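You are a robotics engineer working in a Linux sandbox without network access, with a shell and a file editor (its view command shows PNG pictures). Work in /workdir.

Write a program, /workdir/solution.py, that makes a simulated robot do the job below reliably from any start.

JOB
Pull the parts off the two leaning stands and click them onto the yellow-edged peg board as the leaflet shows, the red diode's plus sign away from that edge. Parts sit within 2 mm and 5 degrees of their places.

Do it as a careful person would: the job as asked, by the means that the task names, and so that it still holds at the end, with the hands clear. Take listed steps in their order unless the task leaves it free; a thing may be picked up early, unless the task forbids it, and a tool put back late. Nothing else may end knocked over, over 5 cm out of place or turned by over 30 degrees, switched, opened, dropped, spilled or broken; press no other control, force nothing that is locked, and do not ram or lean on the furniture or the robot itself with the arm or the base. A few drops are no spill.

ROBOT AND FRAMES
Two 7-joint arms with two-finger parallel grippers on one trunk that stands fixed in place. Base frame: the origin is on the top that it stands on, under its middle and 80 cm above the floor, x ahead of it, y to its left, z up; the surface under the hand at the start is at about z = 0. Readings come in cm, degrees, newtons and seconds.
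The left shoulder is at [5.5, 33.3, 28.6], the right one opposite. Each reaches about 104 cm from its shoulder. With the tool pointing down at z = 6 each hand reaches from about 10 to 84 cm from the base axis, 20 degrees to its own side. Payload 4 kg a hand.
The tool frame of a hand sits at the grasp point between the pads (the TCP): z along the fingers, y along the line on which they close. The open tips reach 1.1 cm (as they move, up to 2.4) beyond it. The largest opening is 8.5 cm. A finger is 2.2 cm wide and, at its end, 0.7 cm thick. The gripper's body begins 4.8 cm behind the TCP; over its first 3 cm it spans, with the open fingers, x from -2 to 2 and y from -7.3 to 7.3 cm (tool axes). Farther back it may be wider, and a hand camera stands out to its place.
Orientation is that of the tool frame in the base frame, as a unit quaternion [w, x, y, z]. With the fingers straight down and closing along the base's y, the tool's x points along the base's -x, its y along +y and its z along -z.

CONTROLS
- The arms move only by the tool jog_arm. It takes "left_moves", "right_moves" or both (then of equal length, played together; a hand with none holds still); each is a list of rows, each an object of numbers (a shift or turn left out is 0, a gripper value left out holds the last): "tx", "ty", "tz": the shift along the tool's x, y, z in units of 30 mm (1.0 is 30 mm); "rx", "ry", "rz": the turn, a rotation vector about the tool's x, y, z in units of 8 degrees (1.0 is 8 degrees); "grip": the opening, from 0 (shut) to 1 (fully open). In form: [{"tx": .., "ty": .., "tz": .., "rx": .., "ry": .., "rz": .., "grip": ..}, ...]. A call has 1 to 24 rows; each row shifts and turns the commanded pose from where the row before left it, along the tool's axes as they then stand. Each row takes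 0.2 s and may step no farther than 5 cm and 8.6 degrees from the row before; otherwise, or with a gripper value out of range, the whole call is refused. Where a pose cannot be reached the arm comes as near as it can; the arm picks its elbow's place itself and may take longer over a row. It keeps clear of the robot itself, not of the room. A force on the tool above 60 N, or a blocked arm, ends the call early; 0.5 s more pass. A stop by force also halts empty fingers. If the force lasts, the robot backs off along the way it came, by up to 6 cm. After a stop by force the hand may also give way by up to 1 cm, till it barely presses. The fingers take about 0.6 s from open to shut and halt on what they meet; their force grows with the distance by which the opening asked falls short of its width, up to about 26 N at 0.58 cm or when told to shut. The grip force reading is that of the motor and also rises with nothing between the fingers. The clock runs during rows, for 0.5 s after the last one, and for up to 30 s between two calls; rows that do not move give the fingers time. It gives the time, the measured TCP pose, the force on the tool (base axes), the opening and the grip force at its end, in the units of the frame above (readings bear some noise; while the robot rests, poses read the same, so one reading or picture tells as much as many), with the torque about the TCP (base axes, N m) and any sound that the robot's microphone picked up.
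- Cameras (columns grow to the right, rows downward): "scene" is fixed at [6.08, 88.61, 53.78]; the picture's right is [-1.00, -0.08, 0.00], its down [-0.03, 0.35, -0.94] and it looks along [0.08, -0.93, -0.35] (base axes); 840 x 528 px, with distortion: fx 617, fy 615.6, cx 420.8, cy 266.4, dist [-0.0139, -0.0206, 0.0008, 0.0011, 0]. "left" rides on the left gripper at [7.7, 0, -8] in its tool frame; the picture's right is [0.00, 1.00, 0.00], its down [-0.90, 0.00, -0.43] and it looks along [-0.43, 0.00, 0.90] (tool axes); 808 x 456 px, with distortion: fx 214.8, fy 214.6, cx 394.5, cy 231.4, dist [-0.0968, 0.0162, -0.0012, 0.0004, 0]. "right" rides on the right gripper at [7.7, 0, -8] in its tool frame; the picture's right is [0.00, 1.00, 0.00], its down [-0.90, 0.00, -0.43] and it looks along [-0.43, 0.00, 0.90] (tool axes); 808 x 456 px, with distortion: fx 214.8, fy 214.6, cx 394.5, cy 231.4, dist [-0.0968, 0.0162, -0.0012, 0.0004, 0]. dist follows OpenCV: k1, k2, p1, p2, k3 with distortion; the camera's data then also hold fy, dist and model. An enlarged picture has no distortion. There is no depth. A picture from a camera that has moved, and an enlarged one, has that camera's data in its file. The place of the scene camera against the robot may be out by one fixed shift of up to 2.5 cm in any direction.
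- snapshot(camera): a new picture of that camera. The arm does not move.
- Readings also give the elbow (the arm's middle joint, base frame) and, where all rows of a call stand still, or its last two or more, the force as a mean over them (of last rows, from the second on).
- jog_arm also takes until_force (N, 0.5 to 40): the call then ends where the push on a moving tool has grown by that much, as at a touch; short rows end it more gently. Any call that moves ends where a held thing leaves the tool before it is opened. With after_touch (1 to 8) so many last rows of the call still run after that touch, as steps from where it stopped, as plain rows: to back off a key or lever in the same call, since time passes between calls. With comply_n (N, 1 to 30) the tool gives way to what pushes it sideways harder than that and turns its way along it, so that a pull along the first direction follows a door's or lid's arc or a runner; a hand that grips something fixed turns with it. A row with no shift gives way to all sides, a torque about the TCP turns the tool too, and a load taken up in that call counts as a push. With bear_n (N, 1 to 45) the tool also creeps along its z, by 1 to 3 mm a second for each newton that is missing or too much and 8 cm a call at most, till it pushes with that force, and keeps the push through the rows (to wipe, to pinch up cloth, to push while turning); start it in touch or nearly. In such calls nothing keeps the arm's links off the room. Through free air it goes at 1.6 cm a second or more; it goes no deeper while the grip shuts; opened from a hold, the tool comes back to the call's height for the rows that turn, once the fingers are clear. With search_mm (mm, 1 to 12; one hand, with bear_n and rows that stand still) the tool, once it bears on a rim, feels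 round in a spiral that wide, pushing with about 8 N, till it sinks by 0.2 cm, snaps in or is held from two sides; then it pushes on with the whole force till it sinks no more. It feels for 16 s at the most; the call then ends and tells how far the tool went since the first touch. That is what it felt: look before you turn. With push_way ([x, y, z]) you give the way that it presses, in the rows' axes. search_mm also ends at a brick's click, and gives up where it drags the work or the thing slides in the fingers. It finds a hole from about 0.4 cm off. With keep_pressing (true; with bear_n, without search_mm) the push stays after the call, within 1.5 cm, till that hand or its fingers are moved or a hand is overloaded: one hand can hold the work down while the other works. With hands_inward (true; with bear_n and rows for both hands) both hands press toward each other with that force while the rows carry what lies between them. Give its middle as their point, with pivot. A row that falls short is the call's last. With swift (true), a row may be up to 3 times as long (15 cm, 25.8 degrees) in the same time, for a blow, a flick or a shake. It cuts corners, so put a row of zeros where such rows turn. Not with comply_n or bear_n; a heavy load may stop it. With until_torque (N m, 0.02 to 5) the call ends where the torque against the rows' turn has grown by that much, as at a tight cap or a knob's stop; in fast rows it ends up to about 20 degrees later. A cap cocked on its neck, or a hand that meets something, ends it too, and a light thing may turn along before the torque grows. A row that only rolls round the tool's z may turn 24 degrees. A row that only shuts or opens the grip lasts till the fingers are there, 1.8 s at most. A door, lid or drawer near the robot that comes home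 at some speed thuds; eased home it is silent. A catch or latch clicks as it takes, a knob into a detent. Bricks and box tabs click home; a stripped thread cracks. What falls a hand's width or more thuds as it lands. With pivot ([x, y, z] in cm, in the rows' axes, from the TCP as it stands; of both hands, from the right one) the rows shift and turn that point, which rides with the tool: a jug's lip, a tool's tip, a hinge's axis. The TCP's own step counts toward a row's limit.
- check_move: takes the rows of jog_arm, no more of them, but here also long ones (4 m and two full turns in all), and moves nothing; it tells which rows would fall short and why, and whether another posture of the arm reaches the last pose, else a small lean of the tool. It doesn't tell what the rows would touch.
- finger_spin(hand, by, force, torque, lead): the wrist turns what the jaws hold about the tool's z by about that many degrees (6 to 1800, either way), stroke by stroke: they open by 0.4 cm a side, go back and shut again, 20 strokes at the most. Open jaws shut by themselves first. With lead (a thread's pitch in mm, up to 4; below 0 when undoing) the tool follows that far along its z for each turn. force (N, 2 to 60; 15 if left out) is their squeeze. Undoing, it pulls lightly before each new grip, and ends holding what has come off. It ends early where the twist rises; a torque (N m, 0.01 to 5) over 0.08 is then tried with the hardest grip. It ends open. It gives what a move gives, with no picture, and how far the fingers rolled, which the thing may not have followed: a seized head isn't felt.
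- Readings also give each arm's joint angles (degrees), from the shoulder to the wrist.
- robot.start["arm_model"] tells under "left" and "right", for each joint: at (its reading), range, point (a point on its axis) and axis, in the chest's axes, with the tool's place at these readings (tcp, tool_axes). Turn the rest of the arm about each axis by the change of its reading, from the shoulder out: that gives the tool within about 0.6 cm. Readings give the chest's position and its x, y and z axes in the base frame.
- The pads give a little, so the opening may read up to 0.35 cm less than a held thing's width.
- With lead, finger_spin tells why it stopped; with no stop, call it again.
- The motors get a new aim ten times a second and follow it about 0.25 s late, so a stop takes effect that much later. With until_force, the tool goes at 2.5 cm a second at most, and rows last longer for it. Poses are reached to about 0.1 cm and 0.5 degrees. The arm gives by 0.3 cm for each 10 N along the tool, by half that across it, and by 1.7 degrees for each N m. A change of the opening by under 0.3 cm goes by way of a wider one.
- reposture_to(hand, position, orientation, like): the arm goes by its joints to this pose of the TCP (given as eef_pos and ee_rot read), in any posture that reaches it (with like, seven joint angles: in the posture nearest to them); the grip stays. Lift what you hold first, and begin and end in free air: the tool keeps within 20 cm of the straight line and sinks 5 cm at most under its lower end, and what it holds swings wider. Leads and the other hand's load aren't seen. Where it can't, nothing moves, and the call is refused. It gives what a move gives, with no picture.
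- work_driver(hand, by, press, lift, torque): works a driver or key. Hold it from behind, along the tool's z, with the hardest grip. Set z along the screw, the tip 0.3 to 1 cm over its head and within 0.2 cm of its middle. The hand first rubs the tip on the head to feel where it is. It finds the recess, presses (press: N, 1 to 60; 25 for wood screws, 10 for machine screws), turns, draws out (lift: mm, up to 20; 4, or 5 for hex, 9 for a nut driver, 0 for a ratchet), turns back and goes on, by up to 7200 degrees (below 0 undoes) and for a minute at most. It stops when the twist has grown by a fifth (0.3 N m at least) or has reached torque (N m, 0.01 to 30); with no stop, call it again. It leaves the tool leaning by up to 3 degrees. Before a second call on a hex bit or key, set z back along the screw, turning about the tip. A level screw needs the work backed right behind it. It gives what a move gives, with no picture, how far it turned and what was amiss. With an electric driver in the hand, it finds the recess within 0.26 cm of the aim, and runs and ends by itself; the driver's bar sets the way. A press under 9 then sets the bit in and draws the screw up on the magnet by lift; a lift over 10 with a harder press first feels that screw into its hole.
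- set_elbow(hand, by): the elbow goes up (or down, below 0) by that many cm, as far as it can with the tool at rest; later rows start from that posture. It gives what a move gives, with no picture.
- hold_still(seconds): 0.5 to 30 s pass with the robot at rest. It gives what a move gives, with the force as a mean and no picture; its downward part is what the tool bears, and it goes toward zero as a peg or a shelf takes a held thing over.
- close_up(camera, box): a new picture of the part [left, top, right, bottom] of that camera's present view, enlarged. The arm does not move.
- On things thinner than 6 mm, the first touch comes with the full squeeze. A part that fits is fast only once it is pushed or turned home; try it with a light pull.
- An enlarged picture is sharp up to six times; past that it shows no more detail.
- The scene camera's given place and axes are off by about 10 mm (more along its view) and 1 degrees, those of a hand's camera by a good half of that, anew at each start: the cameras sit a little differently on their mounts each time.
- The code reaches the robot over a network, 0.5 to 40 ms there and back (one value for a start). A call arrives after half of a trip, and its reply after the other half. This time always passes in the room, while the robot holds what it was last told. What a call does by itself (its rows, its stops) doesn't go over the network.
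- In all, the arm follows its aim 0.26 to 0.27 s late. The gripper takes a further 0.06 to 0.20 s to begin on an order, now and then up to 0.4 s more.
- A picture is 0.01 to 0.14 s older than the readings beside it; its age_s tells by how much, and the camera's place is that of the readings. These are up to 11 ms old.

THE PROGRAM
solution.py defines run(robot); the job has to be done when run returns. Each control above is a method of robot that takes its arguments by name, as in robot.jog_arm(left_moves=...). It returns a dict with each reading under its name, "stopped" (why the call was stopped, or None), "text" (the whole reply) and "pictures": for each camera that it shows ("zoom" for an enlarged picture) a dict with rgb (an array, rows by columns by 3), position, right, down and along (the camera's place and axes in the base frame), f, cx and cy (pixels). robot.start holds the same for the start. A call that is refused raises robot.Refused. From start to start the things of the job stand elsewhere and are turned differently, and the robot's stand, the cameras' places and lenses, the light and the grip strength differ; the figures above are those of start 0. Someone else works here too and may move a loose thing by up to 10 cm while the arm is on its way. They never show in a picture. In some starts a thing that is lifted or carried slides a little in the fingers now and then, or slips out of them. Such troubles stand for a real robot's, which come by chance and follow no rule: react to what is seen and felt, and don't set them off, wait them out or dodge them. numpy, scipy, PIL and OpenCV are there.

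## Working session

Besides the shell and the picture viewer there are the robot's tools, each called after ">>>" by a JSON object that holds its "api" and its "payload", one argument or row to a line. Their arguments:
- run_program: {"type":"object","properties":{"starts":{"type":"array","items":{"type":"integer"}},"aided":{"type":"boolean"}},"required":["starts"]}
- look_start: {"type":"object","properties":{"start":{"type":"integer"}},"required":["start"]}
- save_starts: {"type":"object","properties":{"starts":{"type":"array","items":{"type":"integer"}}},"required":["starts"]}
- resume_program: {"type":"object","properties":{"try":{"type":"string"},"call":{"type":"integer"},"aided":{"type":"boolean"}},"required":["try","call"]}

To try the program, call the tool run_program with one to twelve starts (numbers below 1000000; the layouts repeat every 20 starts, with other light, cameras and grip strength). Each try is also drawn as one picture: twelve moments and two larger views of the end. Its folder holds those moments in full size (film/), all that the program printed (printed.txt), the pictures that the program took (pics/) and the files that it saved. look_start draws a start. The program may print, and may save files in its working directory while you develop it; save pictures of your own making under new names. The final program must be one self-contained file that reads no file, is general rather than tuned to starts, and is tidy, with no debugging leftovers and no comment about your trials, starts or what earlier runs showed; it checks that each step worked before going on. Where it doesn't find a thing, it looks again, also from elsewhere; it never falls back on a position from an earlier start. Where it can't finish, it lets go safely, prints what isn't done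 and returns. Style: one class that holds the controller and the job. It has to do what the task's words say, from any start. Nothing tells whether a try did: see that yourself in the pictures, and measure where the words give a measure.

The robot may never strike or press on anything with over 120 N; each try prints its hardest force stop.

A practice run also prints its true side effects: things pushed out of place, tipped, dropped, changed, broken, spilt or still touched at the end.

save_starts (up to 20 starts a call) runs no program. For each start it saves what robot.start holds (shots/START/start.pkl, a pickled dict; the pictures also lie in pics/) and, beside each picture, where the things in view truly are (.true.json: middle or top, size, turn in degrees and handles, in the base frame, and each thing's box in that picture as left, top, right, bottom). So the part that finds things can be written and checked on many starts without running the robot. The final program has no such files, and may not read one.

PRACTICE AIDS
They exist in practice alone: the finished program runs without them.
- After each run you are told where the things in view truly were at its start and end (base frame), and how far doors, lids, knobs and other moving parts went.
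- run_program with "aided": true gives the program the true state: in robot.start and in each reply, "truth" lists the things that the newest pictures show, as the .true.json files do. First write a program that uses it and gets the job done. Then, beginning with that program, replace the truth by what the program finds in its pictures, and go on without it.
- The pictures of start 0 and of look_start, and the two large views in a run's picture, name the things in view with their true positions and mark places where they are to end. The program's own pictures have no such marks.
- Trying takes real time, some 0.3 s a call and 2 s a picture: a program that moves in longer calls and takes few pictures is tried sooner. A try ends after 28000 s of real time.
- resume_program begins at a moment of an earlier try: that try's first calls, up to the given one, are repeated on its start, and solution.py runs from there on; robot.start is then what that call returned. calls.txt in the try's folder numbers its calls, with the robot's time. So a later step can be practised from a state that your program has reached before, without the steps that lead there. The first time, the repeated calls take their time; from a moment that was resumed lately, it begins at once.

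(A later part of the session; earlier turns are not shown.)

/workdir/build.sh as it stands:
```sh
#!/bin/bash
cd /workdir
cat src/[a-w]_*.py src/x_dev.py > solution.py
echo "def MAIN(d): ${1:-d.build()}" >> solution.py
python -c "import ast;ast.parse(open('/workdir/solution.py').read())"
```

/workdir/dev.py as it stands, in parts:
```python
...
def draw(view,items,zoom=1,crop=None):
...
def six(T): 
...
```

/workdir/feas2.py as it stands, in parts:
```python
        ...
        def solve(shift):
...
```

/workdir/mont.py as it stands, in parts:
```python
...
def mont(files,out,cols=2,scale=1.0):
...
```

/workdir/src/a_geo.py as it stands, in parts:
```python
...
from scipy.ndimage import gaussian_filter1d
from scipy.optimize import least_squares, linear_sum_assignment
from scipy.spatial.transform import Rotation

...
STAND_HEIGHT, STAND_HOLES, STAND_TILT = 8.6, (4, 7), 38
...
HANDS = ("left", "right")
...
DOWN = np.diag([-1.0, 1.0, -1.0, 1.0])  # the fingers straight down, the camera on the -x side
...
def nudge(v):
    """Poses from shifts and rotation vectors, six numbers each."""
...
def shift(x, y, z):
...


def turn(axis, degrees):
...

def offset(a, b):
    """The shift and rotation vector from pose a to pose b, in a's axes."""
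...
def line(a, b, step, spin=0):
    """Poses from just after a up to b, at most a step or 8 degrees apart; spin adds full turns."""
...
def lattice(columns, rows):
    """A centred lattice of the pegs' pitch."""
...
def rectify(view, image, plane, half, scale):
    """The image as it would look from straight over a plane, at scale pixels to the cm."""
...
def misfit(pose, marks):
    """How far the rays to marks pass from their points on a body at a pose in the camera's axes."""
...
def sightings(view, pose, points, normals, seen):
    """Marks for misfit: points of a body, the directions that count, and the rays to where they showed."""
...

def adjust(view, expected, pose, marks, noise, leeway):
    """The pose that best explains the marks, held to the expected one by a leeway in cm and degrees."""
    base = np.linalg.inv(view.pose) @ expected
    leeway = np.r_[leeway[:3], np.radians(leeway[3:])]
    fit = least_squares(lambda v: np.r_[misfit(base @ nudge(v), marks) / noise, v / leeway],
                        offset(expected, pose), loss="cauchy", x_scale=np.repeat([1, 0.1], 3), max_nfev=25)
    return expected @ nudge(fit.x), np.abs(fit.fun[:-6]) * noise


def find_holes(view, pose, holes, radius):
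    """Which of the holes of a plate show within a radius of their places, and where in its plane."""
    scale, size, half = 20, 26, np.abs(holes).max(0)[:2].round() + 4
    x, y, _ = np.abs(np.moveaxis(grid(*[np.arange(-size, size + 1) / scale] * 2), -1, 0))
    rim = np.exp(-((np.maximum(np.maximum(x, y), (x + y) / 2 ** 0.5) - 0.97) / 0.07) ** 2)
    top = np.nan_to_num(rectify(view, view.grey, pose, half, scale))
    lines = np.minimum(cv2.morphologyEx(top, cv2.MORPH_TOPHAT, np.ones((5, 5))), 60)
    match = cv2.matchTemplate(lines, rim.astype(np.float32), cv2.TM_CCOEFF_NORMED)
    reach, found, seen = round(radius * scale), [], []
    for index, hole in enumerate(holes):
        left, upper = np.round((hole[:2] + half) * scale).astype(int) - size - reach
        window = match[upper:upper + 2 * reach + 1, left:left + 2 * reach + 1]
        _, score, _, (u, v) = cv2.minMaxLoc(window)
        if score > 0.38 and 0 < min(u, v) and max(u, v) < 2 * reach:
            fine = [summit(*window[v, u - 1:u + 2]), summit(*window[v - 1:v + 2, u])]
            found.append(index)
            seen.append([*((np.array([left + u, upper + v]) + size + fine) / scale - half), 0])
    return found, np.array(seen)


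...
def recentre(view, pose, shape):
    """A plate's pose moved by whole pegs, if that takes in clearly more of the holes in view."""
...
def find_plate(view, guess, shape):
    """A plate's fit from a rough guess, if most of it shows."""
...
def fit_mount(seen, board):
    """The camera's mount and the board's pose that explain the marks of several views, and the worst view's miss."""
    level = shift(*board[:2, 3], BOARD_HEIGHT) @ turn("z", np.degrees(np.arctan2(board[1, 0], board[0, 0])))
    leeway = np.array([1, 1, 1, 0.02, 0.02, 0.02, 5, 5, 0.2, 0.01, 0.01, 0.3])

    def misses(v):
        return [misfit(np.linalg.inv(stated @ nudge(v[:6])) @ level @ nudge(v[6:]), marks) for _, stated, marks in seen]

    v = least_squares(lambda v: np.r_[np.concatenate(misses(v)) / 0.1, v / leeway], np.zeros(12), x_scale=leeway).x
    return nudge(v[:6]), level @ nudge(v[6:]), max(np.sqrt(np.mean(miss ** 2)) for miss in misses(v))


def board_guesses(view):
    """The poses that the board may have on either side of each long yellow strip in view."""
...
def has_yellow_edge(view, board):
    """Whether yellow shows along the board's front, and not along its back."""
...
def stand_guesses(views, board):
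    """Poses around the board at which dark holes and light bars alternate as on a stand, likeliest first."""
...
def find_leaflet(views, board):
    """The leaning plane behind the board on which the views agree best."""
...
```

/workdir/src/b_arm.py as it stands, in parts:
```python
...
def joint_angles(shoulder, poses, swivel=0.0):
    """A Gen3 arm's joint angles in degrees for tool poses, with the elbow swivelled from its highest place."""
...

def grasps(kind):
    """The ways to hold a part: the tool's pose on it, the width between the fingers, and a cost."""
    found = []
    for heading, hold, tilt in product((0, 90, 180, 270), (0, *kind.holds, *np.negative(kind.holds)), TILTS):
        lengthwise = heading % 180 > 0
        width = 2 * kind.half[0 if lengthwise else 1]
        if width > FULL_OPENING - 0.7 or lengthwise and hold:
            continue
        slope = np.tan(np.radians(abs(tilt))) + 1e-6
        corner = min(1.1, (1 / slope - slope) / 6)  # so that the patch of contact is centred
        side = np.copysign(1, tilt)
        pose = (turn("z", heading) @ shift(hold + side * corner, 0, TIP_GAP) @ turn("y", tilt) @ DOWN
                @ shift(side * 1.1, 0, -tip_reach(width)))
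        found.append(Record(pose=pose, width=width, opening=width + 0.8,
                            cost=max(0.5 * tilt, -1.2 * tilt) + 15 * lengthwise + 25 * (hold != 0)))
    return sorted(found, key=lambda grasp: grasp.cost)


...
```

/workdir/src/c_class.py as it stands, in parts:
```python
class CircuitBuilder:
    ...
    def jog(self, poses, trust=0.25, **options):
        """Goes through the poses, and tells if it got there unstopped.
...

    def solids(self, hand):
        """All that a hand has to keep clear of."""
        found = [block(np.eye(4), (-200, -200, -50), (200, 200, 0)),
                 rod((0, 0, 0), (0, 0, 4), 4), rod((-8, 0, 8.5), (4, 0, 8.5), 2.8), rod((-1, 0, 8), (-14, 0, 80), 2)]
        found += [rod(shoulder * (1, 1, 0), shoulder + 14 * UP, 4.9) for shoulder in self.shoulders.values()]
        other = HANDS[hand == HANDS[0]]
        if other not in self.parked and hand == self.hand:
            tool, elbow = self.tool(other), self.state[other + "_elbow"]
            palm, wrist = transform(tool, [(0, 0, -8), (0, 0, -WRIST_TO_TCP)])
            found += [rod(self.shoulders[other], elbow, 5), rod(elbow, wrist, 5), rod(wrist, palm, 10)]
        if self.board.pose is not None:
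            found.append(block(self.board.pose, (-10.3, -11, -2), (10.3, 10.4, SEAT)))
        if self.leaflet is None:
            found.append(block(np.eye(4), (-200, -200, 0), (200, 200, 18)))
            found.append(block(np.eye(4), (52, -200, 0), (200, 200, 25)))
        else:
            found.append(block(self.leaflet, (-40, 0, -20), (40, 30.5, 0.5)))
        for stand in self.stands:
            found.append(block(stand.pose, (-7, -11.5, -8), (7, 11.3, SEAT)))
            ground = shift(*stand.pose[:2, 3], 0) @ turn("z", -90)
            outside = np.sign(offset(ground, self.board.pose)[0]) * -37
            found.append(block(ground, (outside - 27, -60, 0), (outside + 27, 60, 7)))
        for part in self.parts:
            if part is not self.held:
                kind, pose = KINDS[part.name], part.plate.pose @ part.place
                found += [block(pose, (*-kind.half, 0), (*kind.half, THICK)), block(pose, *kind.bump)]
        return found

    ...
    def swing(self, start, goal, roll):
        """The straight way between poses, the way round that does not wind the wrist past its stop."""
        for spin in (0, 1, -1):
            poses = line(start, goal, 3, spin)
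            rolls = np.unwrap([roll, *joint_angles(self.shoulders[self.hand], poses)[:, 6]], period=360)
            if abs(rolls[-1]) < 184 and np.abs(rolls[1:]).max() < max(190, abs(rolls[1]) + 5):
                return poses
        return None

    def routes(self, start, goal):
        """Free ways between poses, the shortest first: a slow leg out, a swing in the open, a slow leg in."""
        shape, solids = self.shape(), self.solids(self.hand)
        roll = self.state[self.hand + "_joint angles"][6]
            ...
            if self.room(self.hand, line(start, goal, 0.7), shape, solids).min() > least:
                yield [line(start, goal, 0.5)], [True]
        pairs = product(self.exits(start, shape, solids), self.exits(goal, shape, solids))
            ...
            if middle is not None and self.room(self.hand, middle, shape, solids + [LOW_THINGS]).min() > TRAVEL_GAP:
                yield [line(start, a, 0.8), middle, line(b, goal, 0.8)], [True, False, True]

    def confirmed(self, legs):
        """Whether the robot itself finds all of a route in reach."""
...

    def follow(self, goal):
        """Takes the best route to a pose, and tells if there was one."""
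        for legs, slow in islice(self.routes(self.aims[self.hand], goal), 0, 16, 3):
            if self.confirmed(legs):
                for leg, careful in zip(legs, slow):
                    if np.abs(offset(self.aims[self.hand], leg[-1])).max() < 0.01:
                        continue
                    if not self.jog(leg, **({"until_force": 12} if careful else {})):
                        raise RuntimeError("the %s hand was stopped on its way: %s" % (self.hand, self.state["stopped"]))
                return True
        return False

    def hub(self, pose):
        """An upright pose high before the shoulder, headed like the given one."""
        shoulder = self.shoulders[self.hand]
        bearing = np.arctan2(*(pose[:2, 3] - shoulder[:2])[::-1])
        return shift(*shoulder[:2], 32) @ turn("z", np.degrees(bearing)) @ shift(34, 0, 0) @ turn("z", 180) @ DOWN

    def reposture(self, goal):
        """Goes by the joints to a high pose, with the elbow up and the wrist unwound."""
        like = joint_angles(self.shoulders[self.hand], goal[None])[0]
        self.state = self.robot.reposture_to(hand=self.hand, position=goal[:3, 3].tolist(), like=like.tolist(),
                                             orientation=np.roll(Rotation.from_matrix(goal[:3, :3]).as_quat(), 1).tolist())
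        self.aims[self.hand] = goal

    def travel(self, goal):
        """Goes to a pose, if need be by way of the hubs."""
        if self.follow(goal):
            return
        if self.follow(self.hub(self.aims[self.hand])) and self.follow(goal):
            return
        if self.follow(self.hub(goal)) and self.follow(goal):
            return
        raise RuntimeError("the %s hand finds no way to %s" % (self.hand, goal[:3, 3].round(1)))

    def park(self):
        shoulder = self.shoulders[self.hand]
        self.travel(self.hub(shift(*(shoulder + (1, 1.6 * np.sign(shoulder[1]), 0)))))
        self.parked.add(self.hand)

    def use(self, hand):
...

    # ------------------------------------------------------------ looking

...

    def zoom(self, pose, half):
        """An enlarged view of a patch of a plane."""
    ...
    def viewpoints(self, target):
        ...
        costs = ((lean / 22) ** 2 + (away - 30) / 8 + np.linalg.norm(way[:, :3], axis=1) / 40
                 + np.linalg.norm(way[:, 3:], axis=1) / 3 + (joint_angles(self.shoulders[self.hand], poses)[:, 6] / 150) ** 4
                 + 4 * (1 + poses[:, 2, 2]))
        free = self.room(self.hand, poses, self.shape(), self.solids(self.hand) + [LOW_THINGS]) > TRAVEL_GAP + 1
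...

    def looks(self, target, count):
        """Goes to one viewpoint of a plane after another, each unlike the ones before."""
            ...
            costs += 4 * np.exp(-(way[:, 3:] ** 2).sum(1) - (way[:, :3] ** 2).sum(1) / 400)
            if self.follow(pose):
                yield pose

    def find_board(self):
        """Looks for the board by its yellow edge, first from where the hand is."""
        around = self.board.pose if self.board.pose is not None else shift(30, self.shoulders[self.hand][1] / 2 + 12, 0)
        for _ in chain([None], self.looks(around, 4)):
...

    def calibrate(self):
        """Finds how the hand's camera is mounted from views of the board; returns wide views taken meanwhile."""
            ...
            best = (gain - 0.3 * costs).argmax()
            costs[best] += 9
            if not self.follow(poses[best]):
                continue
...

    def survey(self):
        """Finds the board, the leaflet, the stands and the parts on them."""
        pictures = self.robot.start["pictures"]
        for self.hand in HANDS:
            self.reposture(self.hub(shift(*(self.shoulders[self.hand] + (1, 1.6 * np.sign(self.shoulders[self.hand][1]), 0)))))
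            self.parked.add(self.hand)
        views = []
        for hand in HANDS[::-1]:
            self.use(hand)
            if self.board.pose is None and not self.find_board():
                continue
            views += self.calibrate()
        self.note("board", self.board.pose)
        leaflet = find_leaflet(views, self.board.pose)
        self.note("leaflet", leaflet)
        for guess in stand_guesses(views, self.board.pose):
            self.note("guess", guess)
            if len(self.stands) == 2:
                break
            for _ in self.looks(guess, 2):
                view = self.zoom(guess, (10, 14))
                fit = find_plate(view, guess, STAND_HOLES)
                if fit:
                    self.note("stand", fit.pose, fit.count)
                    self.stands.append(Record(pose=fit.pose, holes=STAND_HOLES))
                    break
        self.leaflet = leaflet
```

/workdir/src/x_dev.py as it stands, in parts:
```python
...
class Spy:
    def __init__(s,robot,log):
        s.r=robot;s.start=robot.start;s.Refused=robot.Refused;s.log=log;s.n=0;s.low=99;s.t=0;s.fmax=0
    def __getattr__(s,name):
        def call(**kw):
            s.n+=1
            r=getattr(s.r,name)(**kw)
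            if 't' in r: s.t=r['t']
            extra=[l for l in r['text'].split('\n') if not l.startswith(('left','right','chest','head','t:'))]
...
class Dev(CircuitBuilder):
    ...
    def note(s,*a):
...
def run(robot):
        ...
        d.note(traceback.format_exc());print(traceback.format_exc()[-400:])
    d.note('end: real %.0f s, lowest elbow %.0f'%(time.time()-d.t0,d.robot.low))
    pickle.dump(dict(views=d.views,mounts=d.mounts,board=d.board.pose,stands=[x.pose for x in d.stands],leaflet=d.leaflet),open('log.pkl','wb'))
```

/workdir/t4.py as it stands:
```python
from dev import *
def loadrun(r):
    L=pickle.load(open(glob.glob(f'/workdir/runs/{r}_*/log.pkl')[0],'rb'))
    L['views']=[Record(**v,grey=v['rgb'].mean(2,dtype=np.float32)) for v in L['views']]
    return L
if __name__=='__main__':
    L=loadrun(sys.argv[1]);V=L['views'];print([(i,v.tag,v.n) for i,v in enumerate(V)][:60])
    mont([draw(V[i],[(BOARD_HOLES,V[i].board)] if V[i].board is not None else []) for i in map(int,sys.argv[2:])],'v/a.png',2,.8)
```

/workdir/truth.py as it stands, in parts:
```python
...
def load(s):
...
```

View /workdir/v/a.png

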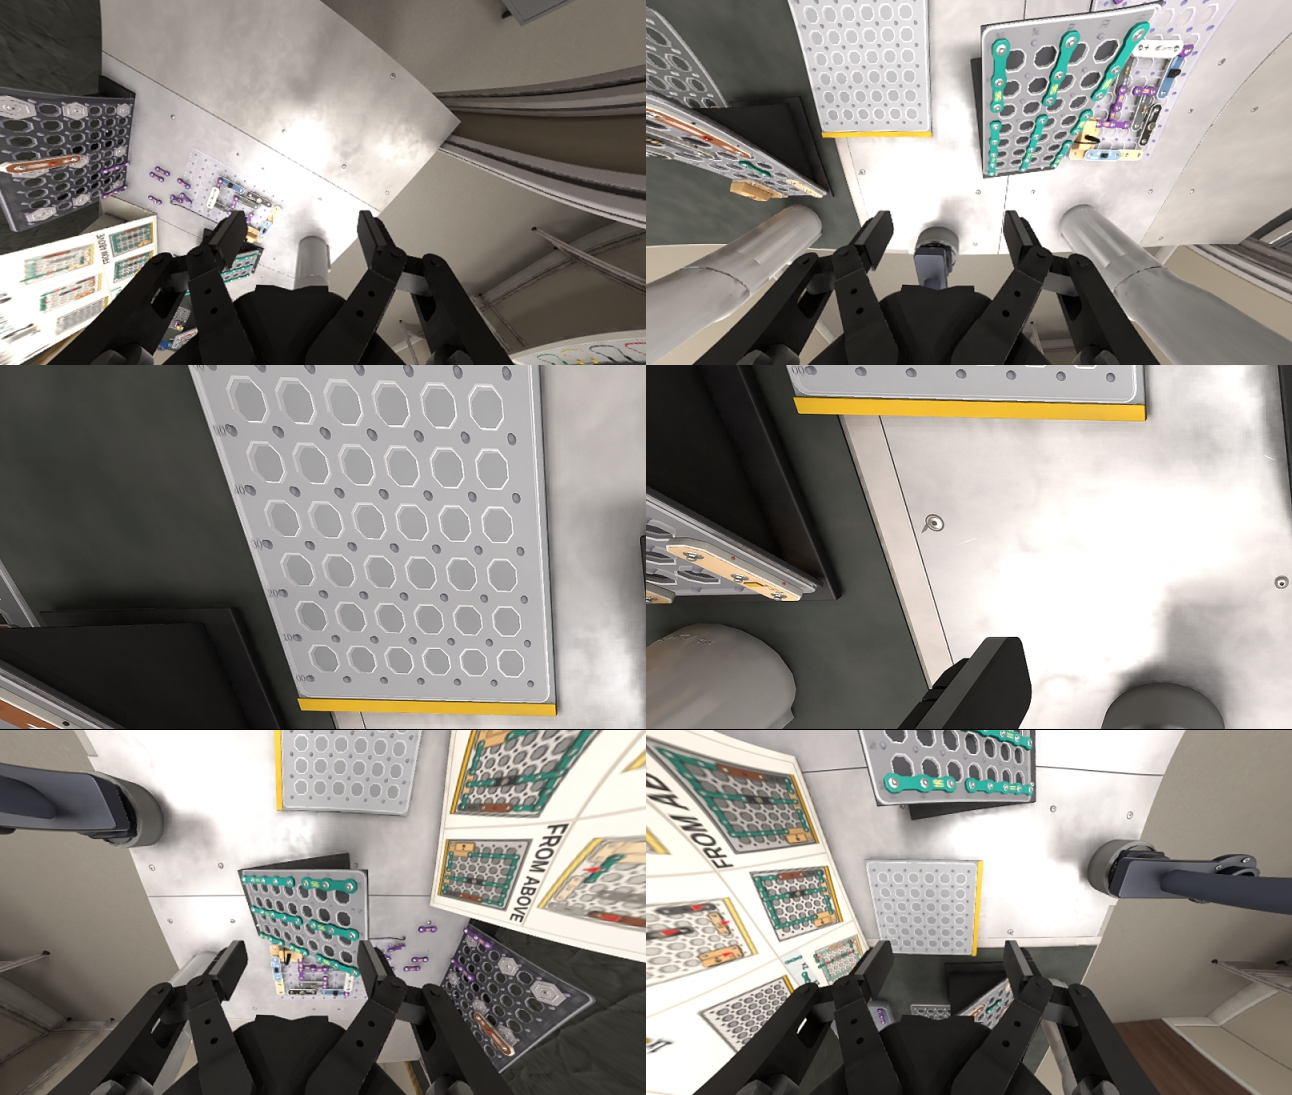

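```bash
cd /workdir && cat > t5.py <<'EOF'
from t4 import *
L=loadrun('019');V=L['views']
for a,b in ((1,2),(8,9),(11,12),(14,15)):
    g=board_guesses(V[a])[0];v=V[b];print('guess',six(g))
    holes=lattice(6,6).reshape(-1,3);pose=g
    for reach in (1.3,.65,.2):
        found,seen=find_holes(v,pose,holes,reach)
        if len(found)<4: print('few');break
        d=(seen-holes[found])[:,:2]
        marks = np.concatenate([sightings(v, pose, holes[found], [axis] * len(found), seen) for axis in np.eye(2)])
        pose,m=adjust(v,g,pose,marks,reach/10,(2,2,2,3,3,10));print(len(found),np.median(d,0),d.std(0),six(pose),np.median(m).round(3),m.max().round(2))
    print(six(recentre(v,pose,(6,6))));f=find_plate(v,g,(6,6));print(f and (f.count,six(f.pose),has_yellow_edge(v,f.pose)))
top=np.nan_to_num(rectify(V[2],V[2].grey,board_guesses(V[1])[0],(11,11),20))
cv2.imwrite('v/a.png',np.c_[top,4*np.minimum(cv2.morphologyEx(top, cv2.MORPH_TOPHAT, np.ones((5, 5))), 60)])
EOF
python t5.py
```

```text
guess [ 36.39   9.91   1.08 -90.67   0.     0.  ]
36 [ 0.09 -0.7 ] [0.2  0.21] [ 36.39   9.91   1.08 -90.67  -0.     0.  ] 0.373 1.07
14 [ 0.07 -0.46] [0.2  0.09] [ 36.39   9.91   1.08 -90.67  -0.     0.  ] 0.327 0.59
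few
[ 36.39   9.91   1.08 -90.67  -0.     0.  ]
None
guess [ 36.82  10.67   1.08 -90.62   0.     0.  ]
36 [ 0.25 -0.73] [0.22 0.24] [ 36.82  10.67   1.08 -90.62   0.     0.  ] 0.47 1.17
13 [ 0.26 -0.47] [0.22 0.09] [ 36.82  10.67   1.08 -90.62   0.     0.  ] 0.422 0.61
few
[ 36.82  10.67   1.08 -90.62   0.     0.  ]
None
guess [ 36.82  10.75   1.08 -90.64   0.     0.  ]
36 [ 0.34 -0.73] [0.22 0.23] [ 36.82  10.75   1.08 -90.64   0.     0.  ] 0.531 1.17
12 [ 0.32 -0.47] [0.22 0.09] [ 36.82  10.75   1.08 -90.64   0.     0.  ] 0.443 0.62
few
[ 36.82  10.75   1.08 -90.64   0.     0.  ]
None
guess [ 35.93   9.39   1.08 -90.69   0.     0.  ]
36 [ 0.25 -0.74] [0.22 0.23] [ 35.93   9.39   1.08 -90.69   0.     0.  ] 0.496 1.16
12 [ 0.24 -0.49] [0.22 0.08] [ 35.93   9.39   1.08 -90.69   0.     0.  ] 0.428 0.61
few
[ 35.93   9.39   1.08 -90.69   0.     0.  ]
None[ WARN:0@4.419] global loadsave.cpp:1063 imwrite_ Unsupported depth image for selected encoder is fallbacked to CV_8U.
```

```bash
cd /workdir && python - <<'EOF'
s=open('/workdir/src/a_geo.py').read()
a=s.index('def adjust(');b=s.index('def find_holes')
s=s[:a]+'''def solve(misses, v, noise, leeway):
    """The values that bring the misses to zero, outliers aside, each held to zero by its leeway."""
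    for _ in range(8):
        miss = misses(v)
        slopes = np.array([(misses(v + step) - miss) / 1e-5 for step in np.eye(len(v)) * 1e-5])
        weighted = slopes / (noise ** 2 + miss ** 2)
        v = v - np.linalg.solve(weighted @ slopes.T + np.diag(leeway ** -2), weighted @ miss + v / leeway ** 2)
    return v


def adjust(view, expected, pose, marks, noise, leeway):
    """The pose that best explains the marks, held to the expected one by a leeway in cm and degrees."""
    base = np.linalg.inv(view.pose) @ expected
    v = solve(lambda v: misfit(base @ nudge(v), marks), offset(expected, pose), noise,
              np.r_[leeway[:3], np.radians(leeway[3:])])
    return expected @ nudge(v), np.abs(misfit(base @ nudge(v), marks))


'''+s[b:]
s=s.replace("v = least_squares(lambda v: np.r_[np.concatenate(misses(v)) / 0.1, v / leeway], np.zeros(12), x_scale=leeway).x","v = solve(lambda v: np.concatenate(misses(v)), np.zeros(12), 0.15, leeway)")
s=s.replace("from scipy.optimize import least_squares, linear_sum_assignment\n","")
open('/workdir/src/a_geo.py','w').write(s)

s=open('/workdir/src/c_class.py').read()
a=s.index('    def follow(');b=s.index('    # ------------------------------------------------------------ looking')
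s=s[:a]+'''    def follow(self, goal):
        """Takes the best route to a pose, and tells if there was one."""
        for legs in islice(self.routes(self.aims[self.hand], goal), 0, 16, 3):
            if self.confirmed(legs):
                for index, leg in enumerate(legs):
                    if np.abs(offset(self.aims[self.hand], leg[-1])).max() < 0.01:
                        continue
                    if not (self.jog(leg) if index == 1 else self.jog(leg, until_force=12)):
                        raise RuntimeError(f"the {self.hand} hand was stopped on its way: {self.state['stopped']}")
                    if index == 1:
                        self.state = self.robot.set_elbow(hand=self.hand, by=30)
                return True
        return False

    def hub(self, toward):
        """A high, upright pose on the way from the shoulder to a point, with the wrist unwound."""
        shoulder = self.shoulders[self.hand]
        bearing = np.degrees(np.arctan2(toward[1] - shoulder[1], toward[0] - shoulder[0]))
        return shift(*shoulder[:2], 32) @ turn("z", bearing) @ shift(32, 0, 0) @ turn("z", 180) @ DOWN

    def reposture(self, goal):
        """Goes by the joints from one high pose to another, and ends with the elbow up."""
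        like = joint_angles(self.shoulders[self.hand], goal[None])[0]
        rotation = np.roll(Rotation.from_matrix(goal[:3, :3]).as_quat(), 1)
        self.state = self.robot.reposture_to(hand=self.hand, position=goal[:3, 3].tolist(),
                                             orientation=rotation.tolist(), like=like.tolist())
        self.aims[self.hand] = goal

    def rise(self):
        """Brings the hand to a height where it may move by its joints."""
        pose = self.aims[self.hand]
        if pose[2, 3] < 27 and not self.follow(self.hub(pose[:, 3])):
            raise RuntimeError(f"the {self.hand} hand finds no way up")

    def travel(self, goal):
        """Goes to a pose, if need be by way of a hub."""
        if not self.follow(goal):
            self.rise()
            self.reposture(self.hub(goal[:, 3]))
            if not self.follow(goal):
                raise RuntimeError(f"the {self.hand} hand finds no way to {goal[:3, 3].round(1)}")

    def park(self):
        if self.hand not in self.parked:
            self.rise()
            self.reposture(self.hub(self.shoulders[self.hand] * (2, 1.3, 1)))
            self.parked.add(self.hand)

    def use(self, hand, toward):
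        """Parks the other hand and turns this one toward a point."""
        self.hand = HANDS[hand == HANDS[0]]
        self.park()
        self.hand = hand
        if hand in self.parked:
            self.parked.remove(hand)
            self.reposture(self.hub(toward))

'''+s[b:]
s=s.replace("yield [line(start, goal, 0.5)], [True]","yield [line(start, goal, 0.5)]").replace("line(b, goal, 0.8)], [True, False, True]","line(b, goal, 0.8)]")
a=s.index("        other = HANDS[hand == HANDS[0]]\n        if other not in");b=s.index("        if self.board.pose is not None:\n            found.append")
s=s[:a]+s[b:]
s=s.replace("def solids(self, hand):","def solids(self):").replace("self.solids(self.hand)","self.solids()")
a=s.index('        pictures = self.robot.start["pictures"]\n');b=s.index('            if self.board.pose is None and not')
s=s[:a]+'''        views = []
        for hand in HANDS[::-1]:
            self.use(hand, AHEAD if self.board.pose is None else self.board.pose[:, 3])
'''+s[b:]
s=s.replace("shift(30, self.shoulders[self.hand][1] / 2 + 12, 0)","shift(*AHEAD)")
open('/workdir/src/c_class.py','w').write(s)
open('/workdir/src/b_arm.py','a').write('AHEAD = (30, 15, 0)  # where the search for the board begins\n')
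EOF
python t5.py 2>&1 | tail -12; ./build.sh "d.survey()"
```

```text
guess [ 36.82  10.75   1.08 -90.64   0.     0.  ]
36 [ 0.34 -0.73] [0.22 0.23] [ 36.03  10.46  -0.27 -91.48   0.16   0.15] 0.004 0.02
36 [0. 0.] [0. 0.] [ 36.03  10.46  -0.26 -91.47   0.24   0.19] 0.002 0.01
36 [ 0. -0.] [0. 0.] [ 36.03  10.46  -0.26 -91.48   0.27   0.2 ] 0.001 0.01
[ 36.03  10.46  -0.26 -91.48   0.27   0.2 ]
(np.int64(36), array([ 36.03,  10.46,  -0.26, -91.48,   0.27,   0.2 ]), np.True_)
guess [ 35.93   9.39   1.08 -90.69   0.     0.  ]
36 [ 0.25 -0.74] [0.22 0.23] [ 35.09   9.13  -0.28 -91.47  -0.03  -0.08] 0.003 0.02
36 [-0. -0.] [0. 0.] [ 35.09   9.13  -0.27 -91.46   0.06  -0.13] 0.002 0.01
36 [ 0. -0.] [0. 0.] [ 35.09   9.12  -0.27 -91.46   0.07  -0.15] 0.002 0.01
[ 35.09   9.12  -0.27 -91.46   0.07  -0.15]
(np.int64(36), array([ 35.09,   9.12,  -0.27, -91.46,   0.07,  -0.15]), np.True_)
```

>>> {"api": "run_program", "payload": {
  "starts": [12,14]
}}

```text
start 12: the program ran to its end; ended at 111 s after 70 calls; force stops 0; side effects: none; picture: runs/020_start12/film.png
truly, at the start (base frame, cm): yellow-edged peg board middle [35.8, 9.4, 0.8], turned -92.0 degrees; supply block middle [16.3, 33.3, 5.4], turned -89.0 degrees; fuse card middle [16.9, 23.5, 4.8], turned 1.0 degrees; sounder card middle [27.7, 34.9, 13.5], turned 1.0 degrees; resistor card middle [27.8, 29.3, 13.5], turned 1.0 degrees; long link middle [23.5, -10.4, 6.5], turned 8.0 degrees; medium link middle [32.3, -9.1, 13.4], turned 8.0 degrees; diode card middle [27.9, 23.7, 13.5], turned 1.0 degrees; long link middle [24.3, -15.9, 6.5], turned 8.0 degrees; medium link middle [33.1, -14.7, 13.4], turned 8.0 degrees; medium link middle [22.9, -21.8, 4.8], turned 8.0 degrees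; medium link middle [33.8, -20.2, 13.4], turned 8.0 degrees; short link middle [22.4, 26.4, 9.1], turned 1.0 degrees; short link middle [28.4, -21.0, 9.1], turned 8.0 degrees; leaflet middle [61.1, 5.3, 13.3], turned -83.0 degrees; link stand middle [28.0, -15.4, 7.8], turned -82.0 degrees
truly, at the end (base frame, cm): yellow-edged peg board middle [35.8, 9.4, 0.8], turned -92.0 degrees; supply block middle [16.3, 33.3, 5.4], turned -89.0 degrees; fuse card middle [16.9, 23.5, 4.8], turned 1.0 degrees; sounder card middle [27.7, 34.9, 13.5], turned 1.0 degrees; resistor card middle [27.8, 29.3, 13.5], turned 1.0 degrees; long link middle [23.5, -10.4, 6.5], turned 8.0 degrees; medium link middle [32.3, -9.1, 13.4], turned 8.0 degrees; diode card middle [27.9, 23.7, 13.5], turned 1.0 degrees; long link middle [24.3, -15.9, 6.5], turned 8.0 degrees; medium link middle [33.1, -14.7, 13.4], turned 8.0 degrees; medium link middle [22.9, -21.8, 4.8], turned 8.0 degrees; medium link middle [33.8, -20.2, 13.4], turned 8.0 degrees; short link middle [22.4, 26.4, 9.1], turned 1.0 degrees; short link middle [28.4, -21.0, 9.1], turned 8.0 degrees; module stand middle [22.7, 29.2, 7.8], turned -89.0 degrees; green diode module middle [27.9, 39.4, 0.9], turned 180.0 degrees
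truly, parts that move: fan switch slides from 0 (shut) to 6 (open) mm: 0 at the start, 0 to 0 on the way, 0 at the end; speed knob turns from 0 (shut) to 180 (open) degrees: -0 at the start, -0 to -0 on the way, -0 at the end

start 14: the program ran to its end; ended at 32 s after 21 calls; force stops 0; side effects: none; picture: runs/020_start14/film.png
truly, at the start (base frame, cm): yellow-edged peg board middle [30.9, 30.8, 0.8], turned -90.0 degrees; supply block middle [21.2, 56.3, 5.4], turned -90.0 degrees; fuse card middle [21.6, 46.5, 4.8], turned 0.0 degrees; sounder card middle [32.7, 57.6, 13.5], turned 0.0 degrees; resistor card middle [32.6, 52.0, 13.5], turned 0.0 degrees; long link middle [26.9, 16.9, 6.5], turned -6.0 degrees; medium link middle [35.6, 16.0, 13.4], turned -6.0 degrees; diode card middle [32.6, 46.4, 13.5], turned 0.0 degrees; long link middle [26.3, 11.4, 6.5], turned -6.0 degrees; medium link middle [35.0, 10.4, 13.4], turned -6.0 degrees; medium link middle [23.5, 6.0, 4.8], turned -6.0 degrees; medium link middle [34.5, 4.9, 13.4], turned -6.0 degrees; short link middle [27.1, 49.2, 9.1], turned 0.0 degrees; short link middle [29.0, 5.4, 9.1], turned -6.0 degrees; link stand middle [29.9, 11.0, 7.8], turned -96.0 degrees; clear spacer middle [34.0, -4.5, 1.6], turned -90.0 degrees
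truly, at the end (base frame, cm): yellow-edged peg board middle [30.9, 30.8, 0.8], turned -90.0 degrees; supply block middle [21.2, 56.3, 5.4], turned -90.0 degrees; fuse card middle [21.6, 46.5, 4.8], turned 0.0 degrees; sounder card middle [32.7, 57.6, 13.5], turned 0.0 degrees; resistor card middle [32.6, 52.0, 13.5], turned 0.0 degrees; long link middle [26.9, 16.9, 6.5], turned -6.0 degrees; medium link middle [35.6, 16.0, 13.4], turned -6.0 degrees; diode card middle [32.6, 46.4, 13.5], turned 0.0 degrees; long link middle [26.3, 11.4, 6.5], turned -6.0 degrees; medium link middle [35.0, 10.4, 13.4], turned -6.0 degrees; medium link middle [23.5, 6.0, 4.8], turned -6.0 degrees; medium link middle [34.5, 4.9, 13.4], turned -6.0 degrees; short link middle [27.1, 49.2, 9.1], turned 0.0 degrees; short link middle [29.0, 5.4, 9.1], turned -6.0 degrees; link stand middle [29.9, 11.0, 7.8], turned -96.0 degrees; module stand middle [27.5, 52.0, 7.8], turned -90.0 degrees
 survey
    views += self.calibrate()
             ~~~~~~~~~~~~~~^^
  File "solution.py", line 859, in calibrate
    r=super().calibrate();s.note('mount',dv(np.eye(4),s.mounts[s.hand]),s.board.pose);return r
  File "solution.py", line 793, in calibrate
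    raise RuntimeError("the %s camera gets too few views of the board" % self.hand)
RuntimeError: the right camera gets too few views of the board
```

```bash
cd /workdir && cut -c1-220 runs/020_start12/log.txt | head -50; cut -c1-220 runs/020_start14/log.txt | head -14
```

```text
[7 14 r] follow calibrate [  40.1     1.56   21.67  118.52    0.27 -179.88] [40 29 -8 86  4 66 70] [-0.01  0.03 -0.02]
[14 24 r] follow calibrate [ 36.88  10.67  22.78 -62.02  14.21 175.92] [ 58  34  21  78 -28  73 -93] [ 0.08 -0.03  0.08]
[21 35 r] follow calibrate [  32.06    8.4    22.5   178.68   30.03 -179.66] [ 76  24   0 100  37  55  82] [ 0.03  0.06 -0.13]
[27 43 r] follow calibrate [ 29.74   4.61  21.65  28.52   0.12 179.73] [ 74  24  24  94 -11  64 -19] [ 0.09 -0.06  0.04]
[29 43 r] mount [ 0.96  0.32 -1.38 -0.1   0.25  0.14] [ 36.23   9.34   1.12 -91.5   -0.08   0.05]
[33 47 r] follow rise [ 23.08  -5.93  32.    57.73   0.   180.  ] [ 76   1  19 103   0  76   1] [ 0.    0.02 -0.08]
[39 62 l] follow calibrate [ 29.72  13.41  23.11 -31.5   -0.08 179.96] [ 34   5  -6 116   1  58  -9] [-0.1   0.08  0.03]
[45 69 l] follow calibrate [  43.85    9.13   23.13  178.5     0.05 -179.92] [ 17  25 -22  92  10  66 140] [-0.03  0.04  0.01]
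[52 80 l] follow calibrate [ 32.49  14.76  23.46  54.77  25.7  163.8 ] [ 26   4  22 127 -39  56 -38] [-0.02 -0.06 -0.02]
[58 86 l] follow calibrate [  29.57    7.58   23.37  -30.65    7.35 -166.98] [ 58  18   4 101   8  73 -26] [-0.04 -0.04 -0.01]
[60 86 l] mount [-0.09 -0.13 -0.61  0.24  0.07  0.15] [ 36.2    9.41   1.08 -91.81  -0.03   0.12]
[60 86 l] board [ 36.2    9.41   1.08 -91.81  -0.03   0.12]
[60 86 l] leaflet [ 50.7    9.41   0.   -82.     0.    62.  ]
[60 86 l] guess [ 28.2  -15.92   8.6  -81.     0.    38.  ]
[64 103 l] follow looks [  15.23  -11.25   27.38  -53.01  -11.27 -159.82] [ 89  24  -6  87  26  76 -52] [ 0.08 -0.03  0.22]
[65 103 l] stand [ 28.03 -15.37   8.6  -82.19  -0.01  37.94] 28
[65 103 l] guess [ 22.86  29.74   8.6  -90.     0.    38.  ]
[69 110 l] follow looks [ 15.59  20.32  28.62 147.64  25.54 147.52] [ 79  -4 -31 129  26  85  85] [ 0.02 -0.01 -0.03]
[70 110 l] stand [ 22.75  29.23   8.6  -89.32   0.04  37.94] 21
[70 110 l] guess [ 54.86  16.08   8.6  -81.     0.    38.  ]
[70 110 l] end: real 195 s, lowest elbow 57
[7 12 r] follow calibrate [  37.28   26.49   23.82  149.55   -0.22 -179.88] [63 59  4 22 -4 99 88] [-0.07  0.08  0.04]
[13 20 r] follow calibrate [  22.98   30.3    23.89   -0.45    0.25 -179.99] [ 78  54  13  32 -11  94 -72] [ 0.02  0.07 -0.03]
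[15 20 r] follow calibrate [ 29.94  22.1   23.64 175.45  20.45 157.8 ] False False
[15 20 r] follow calibrate [  28.73   25.74   24.62 -152.71   28.66  171.36] False False
[19 32 r] follow calibrate [  26.71   25.06   24.22  -56.86   25.81 -164.13] [  74   28   15   91  -34   39 -101] [-0.03 -0.01  0.01]
[21 32 r] follow calibrate [  37.28   26.49   23.82  149.55   -0.22 -179.88] False False
[21 32 r] follow calibrate [  37.28   26.49   23.82  149.55   -0.22 -179.88] False False
[21 32 r] follow calibrate [  37.28   26.49   23.82  149.55   -0.22 -179.88] False False
[21 32 r] follow calibrate [  37.28   26.49   23.82  149.55   -0.22 -179.88] False False
[21 32 r] follow calibrate [  37.28   26.49   23.82  149.55   -0.22 -179.88] False False
[21 32 r] follow calibrate [  37.28   26.49   23.82  149.55   -0.22 -179.88] False False
[21 32 r] follow calibrate [  37.28   26.49   23.82  149.55   -0.22 -179.88] False False
[21 32 r] Traceback (most recent call last):
  File "solution.py", line 862, in run
```

```bash
cd /workdir && cat > t5.py <<'EOF'
from t4 import *
L=loadrun('020');V=L['views'] 
L=pickle.load(open('runs/020_start12/log.pkl','rb'));V=[Record(**v,grey=v['rgb'].mean(2,dtype=np.float32)) for v in L['views']]
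print([(i,v.tag) for i,v in enumerate(V)])
W=[v for v in V if v.tag=='calibrate' and len(v.dist)>2]
for v in W: v.pose=v.stated@L['mounts'][v.hand]
t=time.time();print(six(find_leaflet(W,L['board'])),time.time()-t)
t=time.time();print([six(g) for g in stand_guesses(W,L['board'])],time.time()-t)
mont([draw(v,[(STAND_HOLES,s)]) for v,s in zip(V[-2:],L['stands'])],'v/a.png',1,1)
EOF
python t5.py; tail -5 runs/020_start12/calls.txt
```

```text
[(0, 'find_board'), (1, 'find_board'), (2, 'calibrate'), (3, 'calibrate'), (4, 'calibrate'), (5, 'calibrate'), (6, 'calibrate'), (7, 'calibrate'), (8, 'calibrate'), (9, 'calibrate'), (10, 'calibrate'), (11, 'calibrate'), (12, 'calibrate'), (13, 'calibrate'), (14, 'calibrate'), (15, 'calibrate'), (16, 'calibrate'), (17, 'calibrate'), (18, 'survey'), (19, 'survey')]
[ 50.7    9.41   0.   -82.     0.    62.  ] 5.684492349624634
[array([ 28.2 , -15.92,   8.6 , -81.  ,   0.  ,  38.  ]), array([ 22.86,  29.74,   8.6 , -90.  ,   0.  ,  38.  ]), array([ 54.86,  16.08,   8.6 , -81.  ,   0.  ,  38.  ]), array([ 51.2 ,  42.08,   8.6 , -90.  ,   0.  ,  38.  ])] 3.802748680114746
66 104.2 s check_move
67 108.9 s jog_arm
68 109.8 s set_elbow
69 110.5 s jog_arm
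70 110.6 s close_up
```

View /workdir/v/a.png

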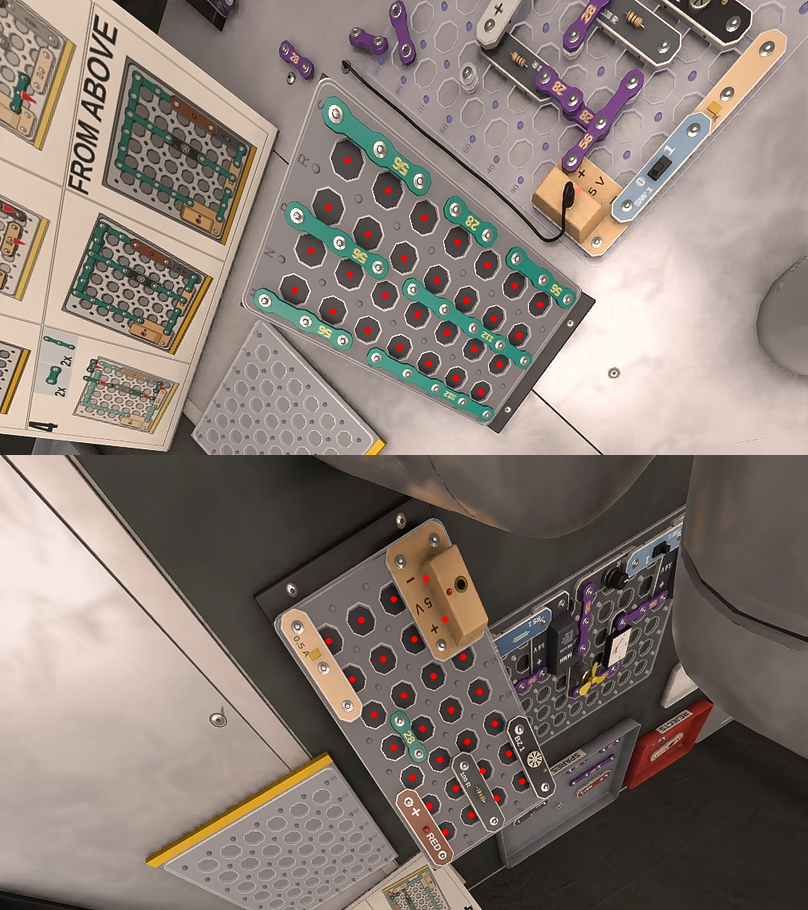

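```bash
cd /workdir && python - <<'EOF'
s=open('/workdir/src/c_class.py').read()
a=s.index('    def rise(');b=s.index('    def use(')
s=s[:a]+'''    def rise(self):
        """Brings the hand to a height where it may move by its joints, and tells if it is there."""
        pose = self.aims[self.hand]
        return pose[2, 3] > 27 or self.follow(self.hub(pose[:, 3]))

    def travel(self, goal):
        """Goes to a pose, if need be by way of a hub, and tells if it got there."""
        if self.follow(goal):
            return True
        if self.rise():
            self.reposture(self.hub(goal[:, 3]))
        return self.follow(goal)

    def park(self):
        if self.hand not in self.parked:
            if not self.rise():
                raise RuntimeError(f"the {self.hand} hand finds no way up")
            self.reposture(self.hub(self.shoulders[self.hand] * (2, 1.3, 1)))
            self.parked.add(self.hand)

'''+s[b:]
s=s.replace('''np.linalg.norm(way[:, 3:], axis=1) / 3 + (joint_angles(self.shoulders[self.hand], poses)[:, 6] / 150) ** 4
                 + 4 * (1 + poses[:, 2, 2]))''','''np.linalg.norm(way[:, 3:], axis=1) / 3 + strain(self.shoulders[self.hand], poses))''')
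s=s.replace("            if self.follow(pose):\n                yield pose","            if self.travel(pose):\n                yield pose")
s=s.replace("            costs[best] += 9\n            if not self.follow(poses[best]):","            costs[best] += 99\n            if not self.travel(poses[best]):")
s=s.replace('''        raise RuntimeError("the %s camera gets too few views of the board" % self.hand)
''','''        return None
''')
a=s.index('    def survey(')
s=s[:a]+'''    def survey(self):
        """Finds the board, the leaflet, the stands and the parts on them."""
        self.use("left", AHEAD)
        views = self.find_board() and self.calibrate()
        if not views:
            raise RuntimeError("the board is not to be seen")
        leaflet = find_leaflet(views, self.board.pose)
        self.note("leaflet", leaflet)
        for guess in stand_guesses(views, self.board.pose):
            self.note("guess", guess)
            if len(self.stands) == 2:
                break
            fits = []
            for _ in self.looks(guess, 2):
                view = self.zoom(guess, (8, 12))
                fit = find_plate(view, guess, STAND_HOLES)
                if fit:
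                    self.note("stand", fit.pose, fit.count)
                    fits.append(fit)
            if fits:
                self.stands.append(Record(pose=fits[0].pose, holes=STAND_HOLES))
        self.leaflet = leaflet
        for _ in self.looks(leaflet @ shift(0, 13, 0), 1):
            self.zoom(leaflet @ shift(0, 14, 0), (22, 14))
        self.use("right", self.board.pose[:, 3])
        self.calibrate()
'''
open('/workdir/src/c_class.py','w').write(s)
s=open('/workdir/src/b_arm.py').read()
s=s.replace('''def grasps(kind):''','''def strain(shoulder, poses):
    """How awkward poses are: near the stops of the wrist and the elbow, or leaning far."""
    angles = joint_angles(shoulder, poses)
    return (angles[:, 6] / 150) ** 4 + ((angles[:, 3] - 88) / 58) ** 4 + 4 * (1 + poses[:, 2, 2]) ** 2


def grasps(kind):''')
open('/workdir/src/b_arm.py','w').write(s)
s=open('/workdir/src/x_dev.py').read()
s=s.replace("            r=getattr(s.r,name)(**kw)\n","            t=time.time();r=getattr(s.r,name)(**kw);s.spent[name]=round(s.spent.get(name,0)+time.time()-t,1)\n").replace("s.fmax=0","s.spent={}")
s=s.replace("d.robot.low))","d.robot.low),d.robot.spent,'cpu',round(time.process_time()))")
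open('/workdir/src/x_dev.py','w').write(s)
EOF
./build.sh "d.survey()"
```

```text
(no output)
```

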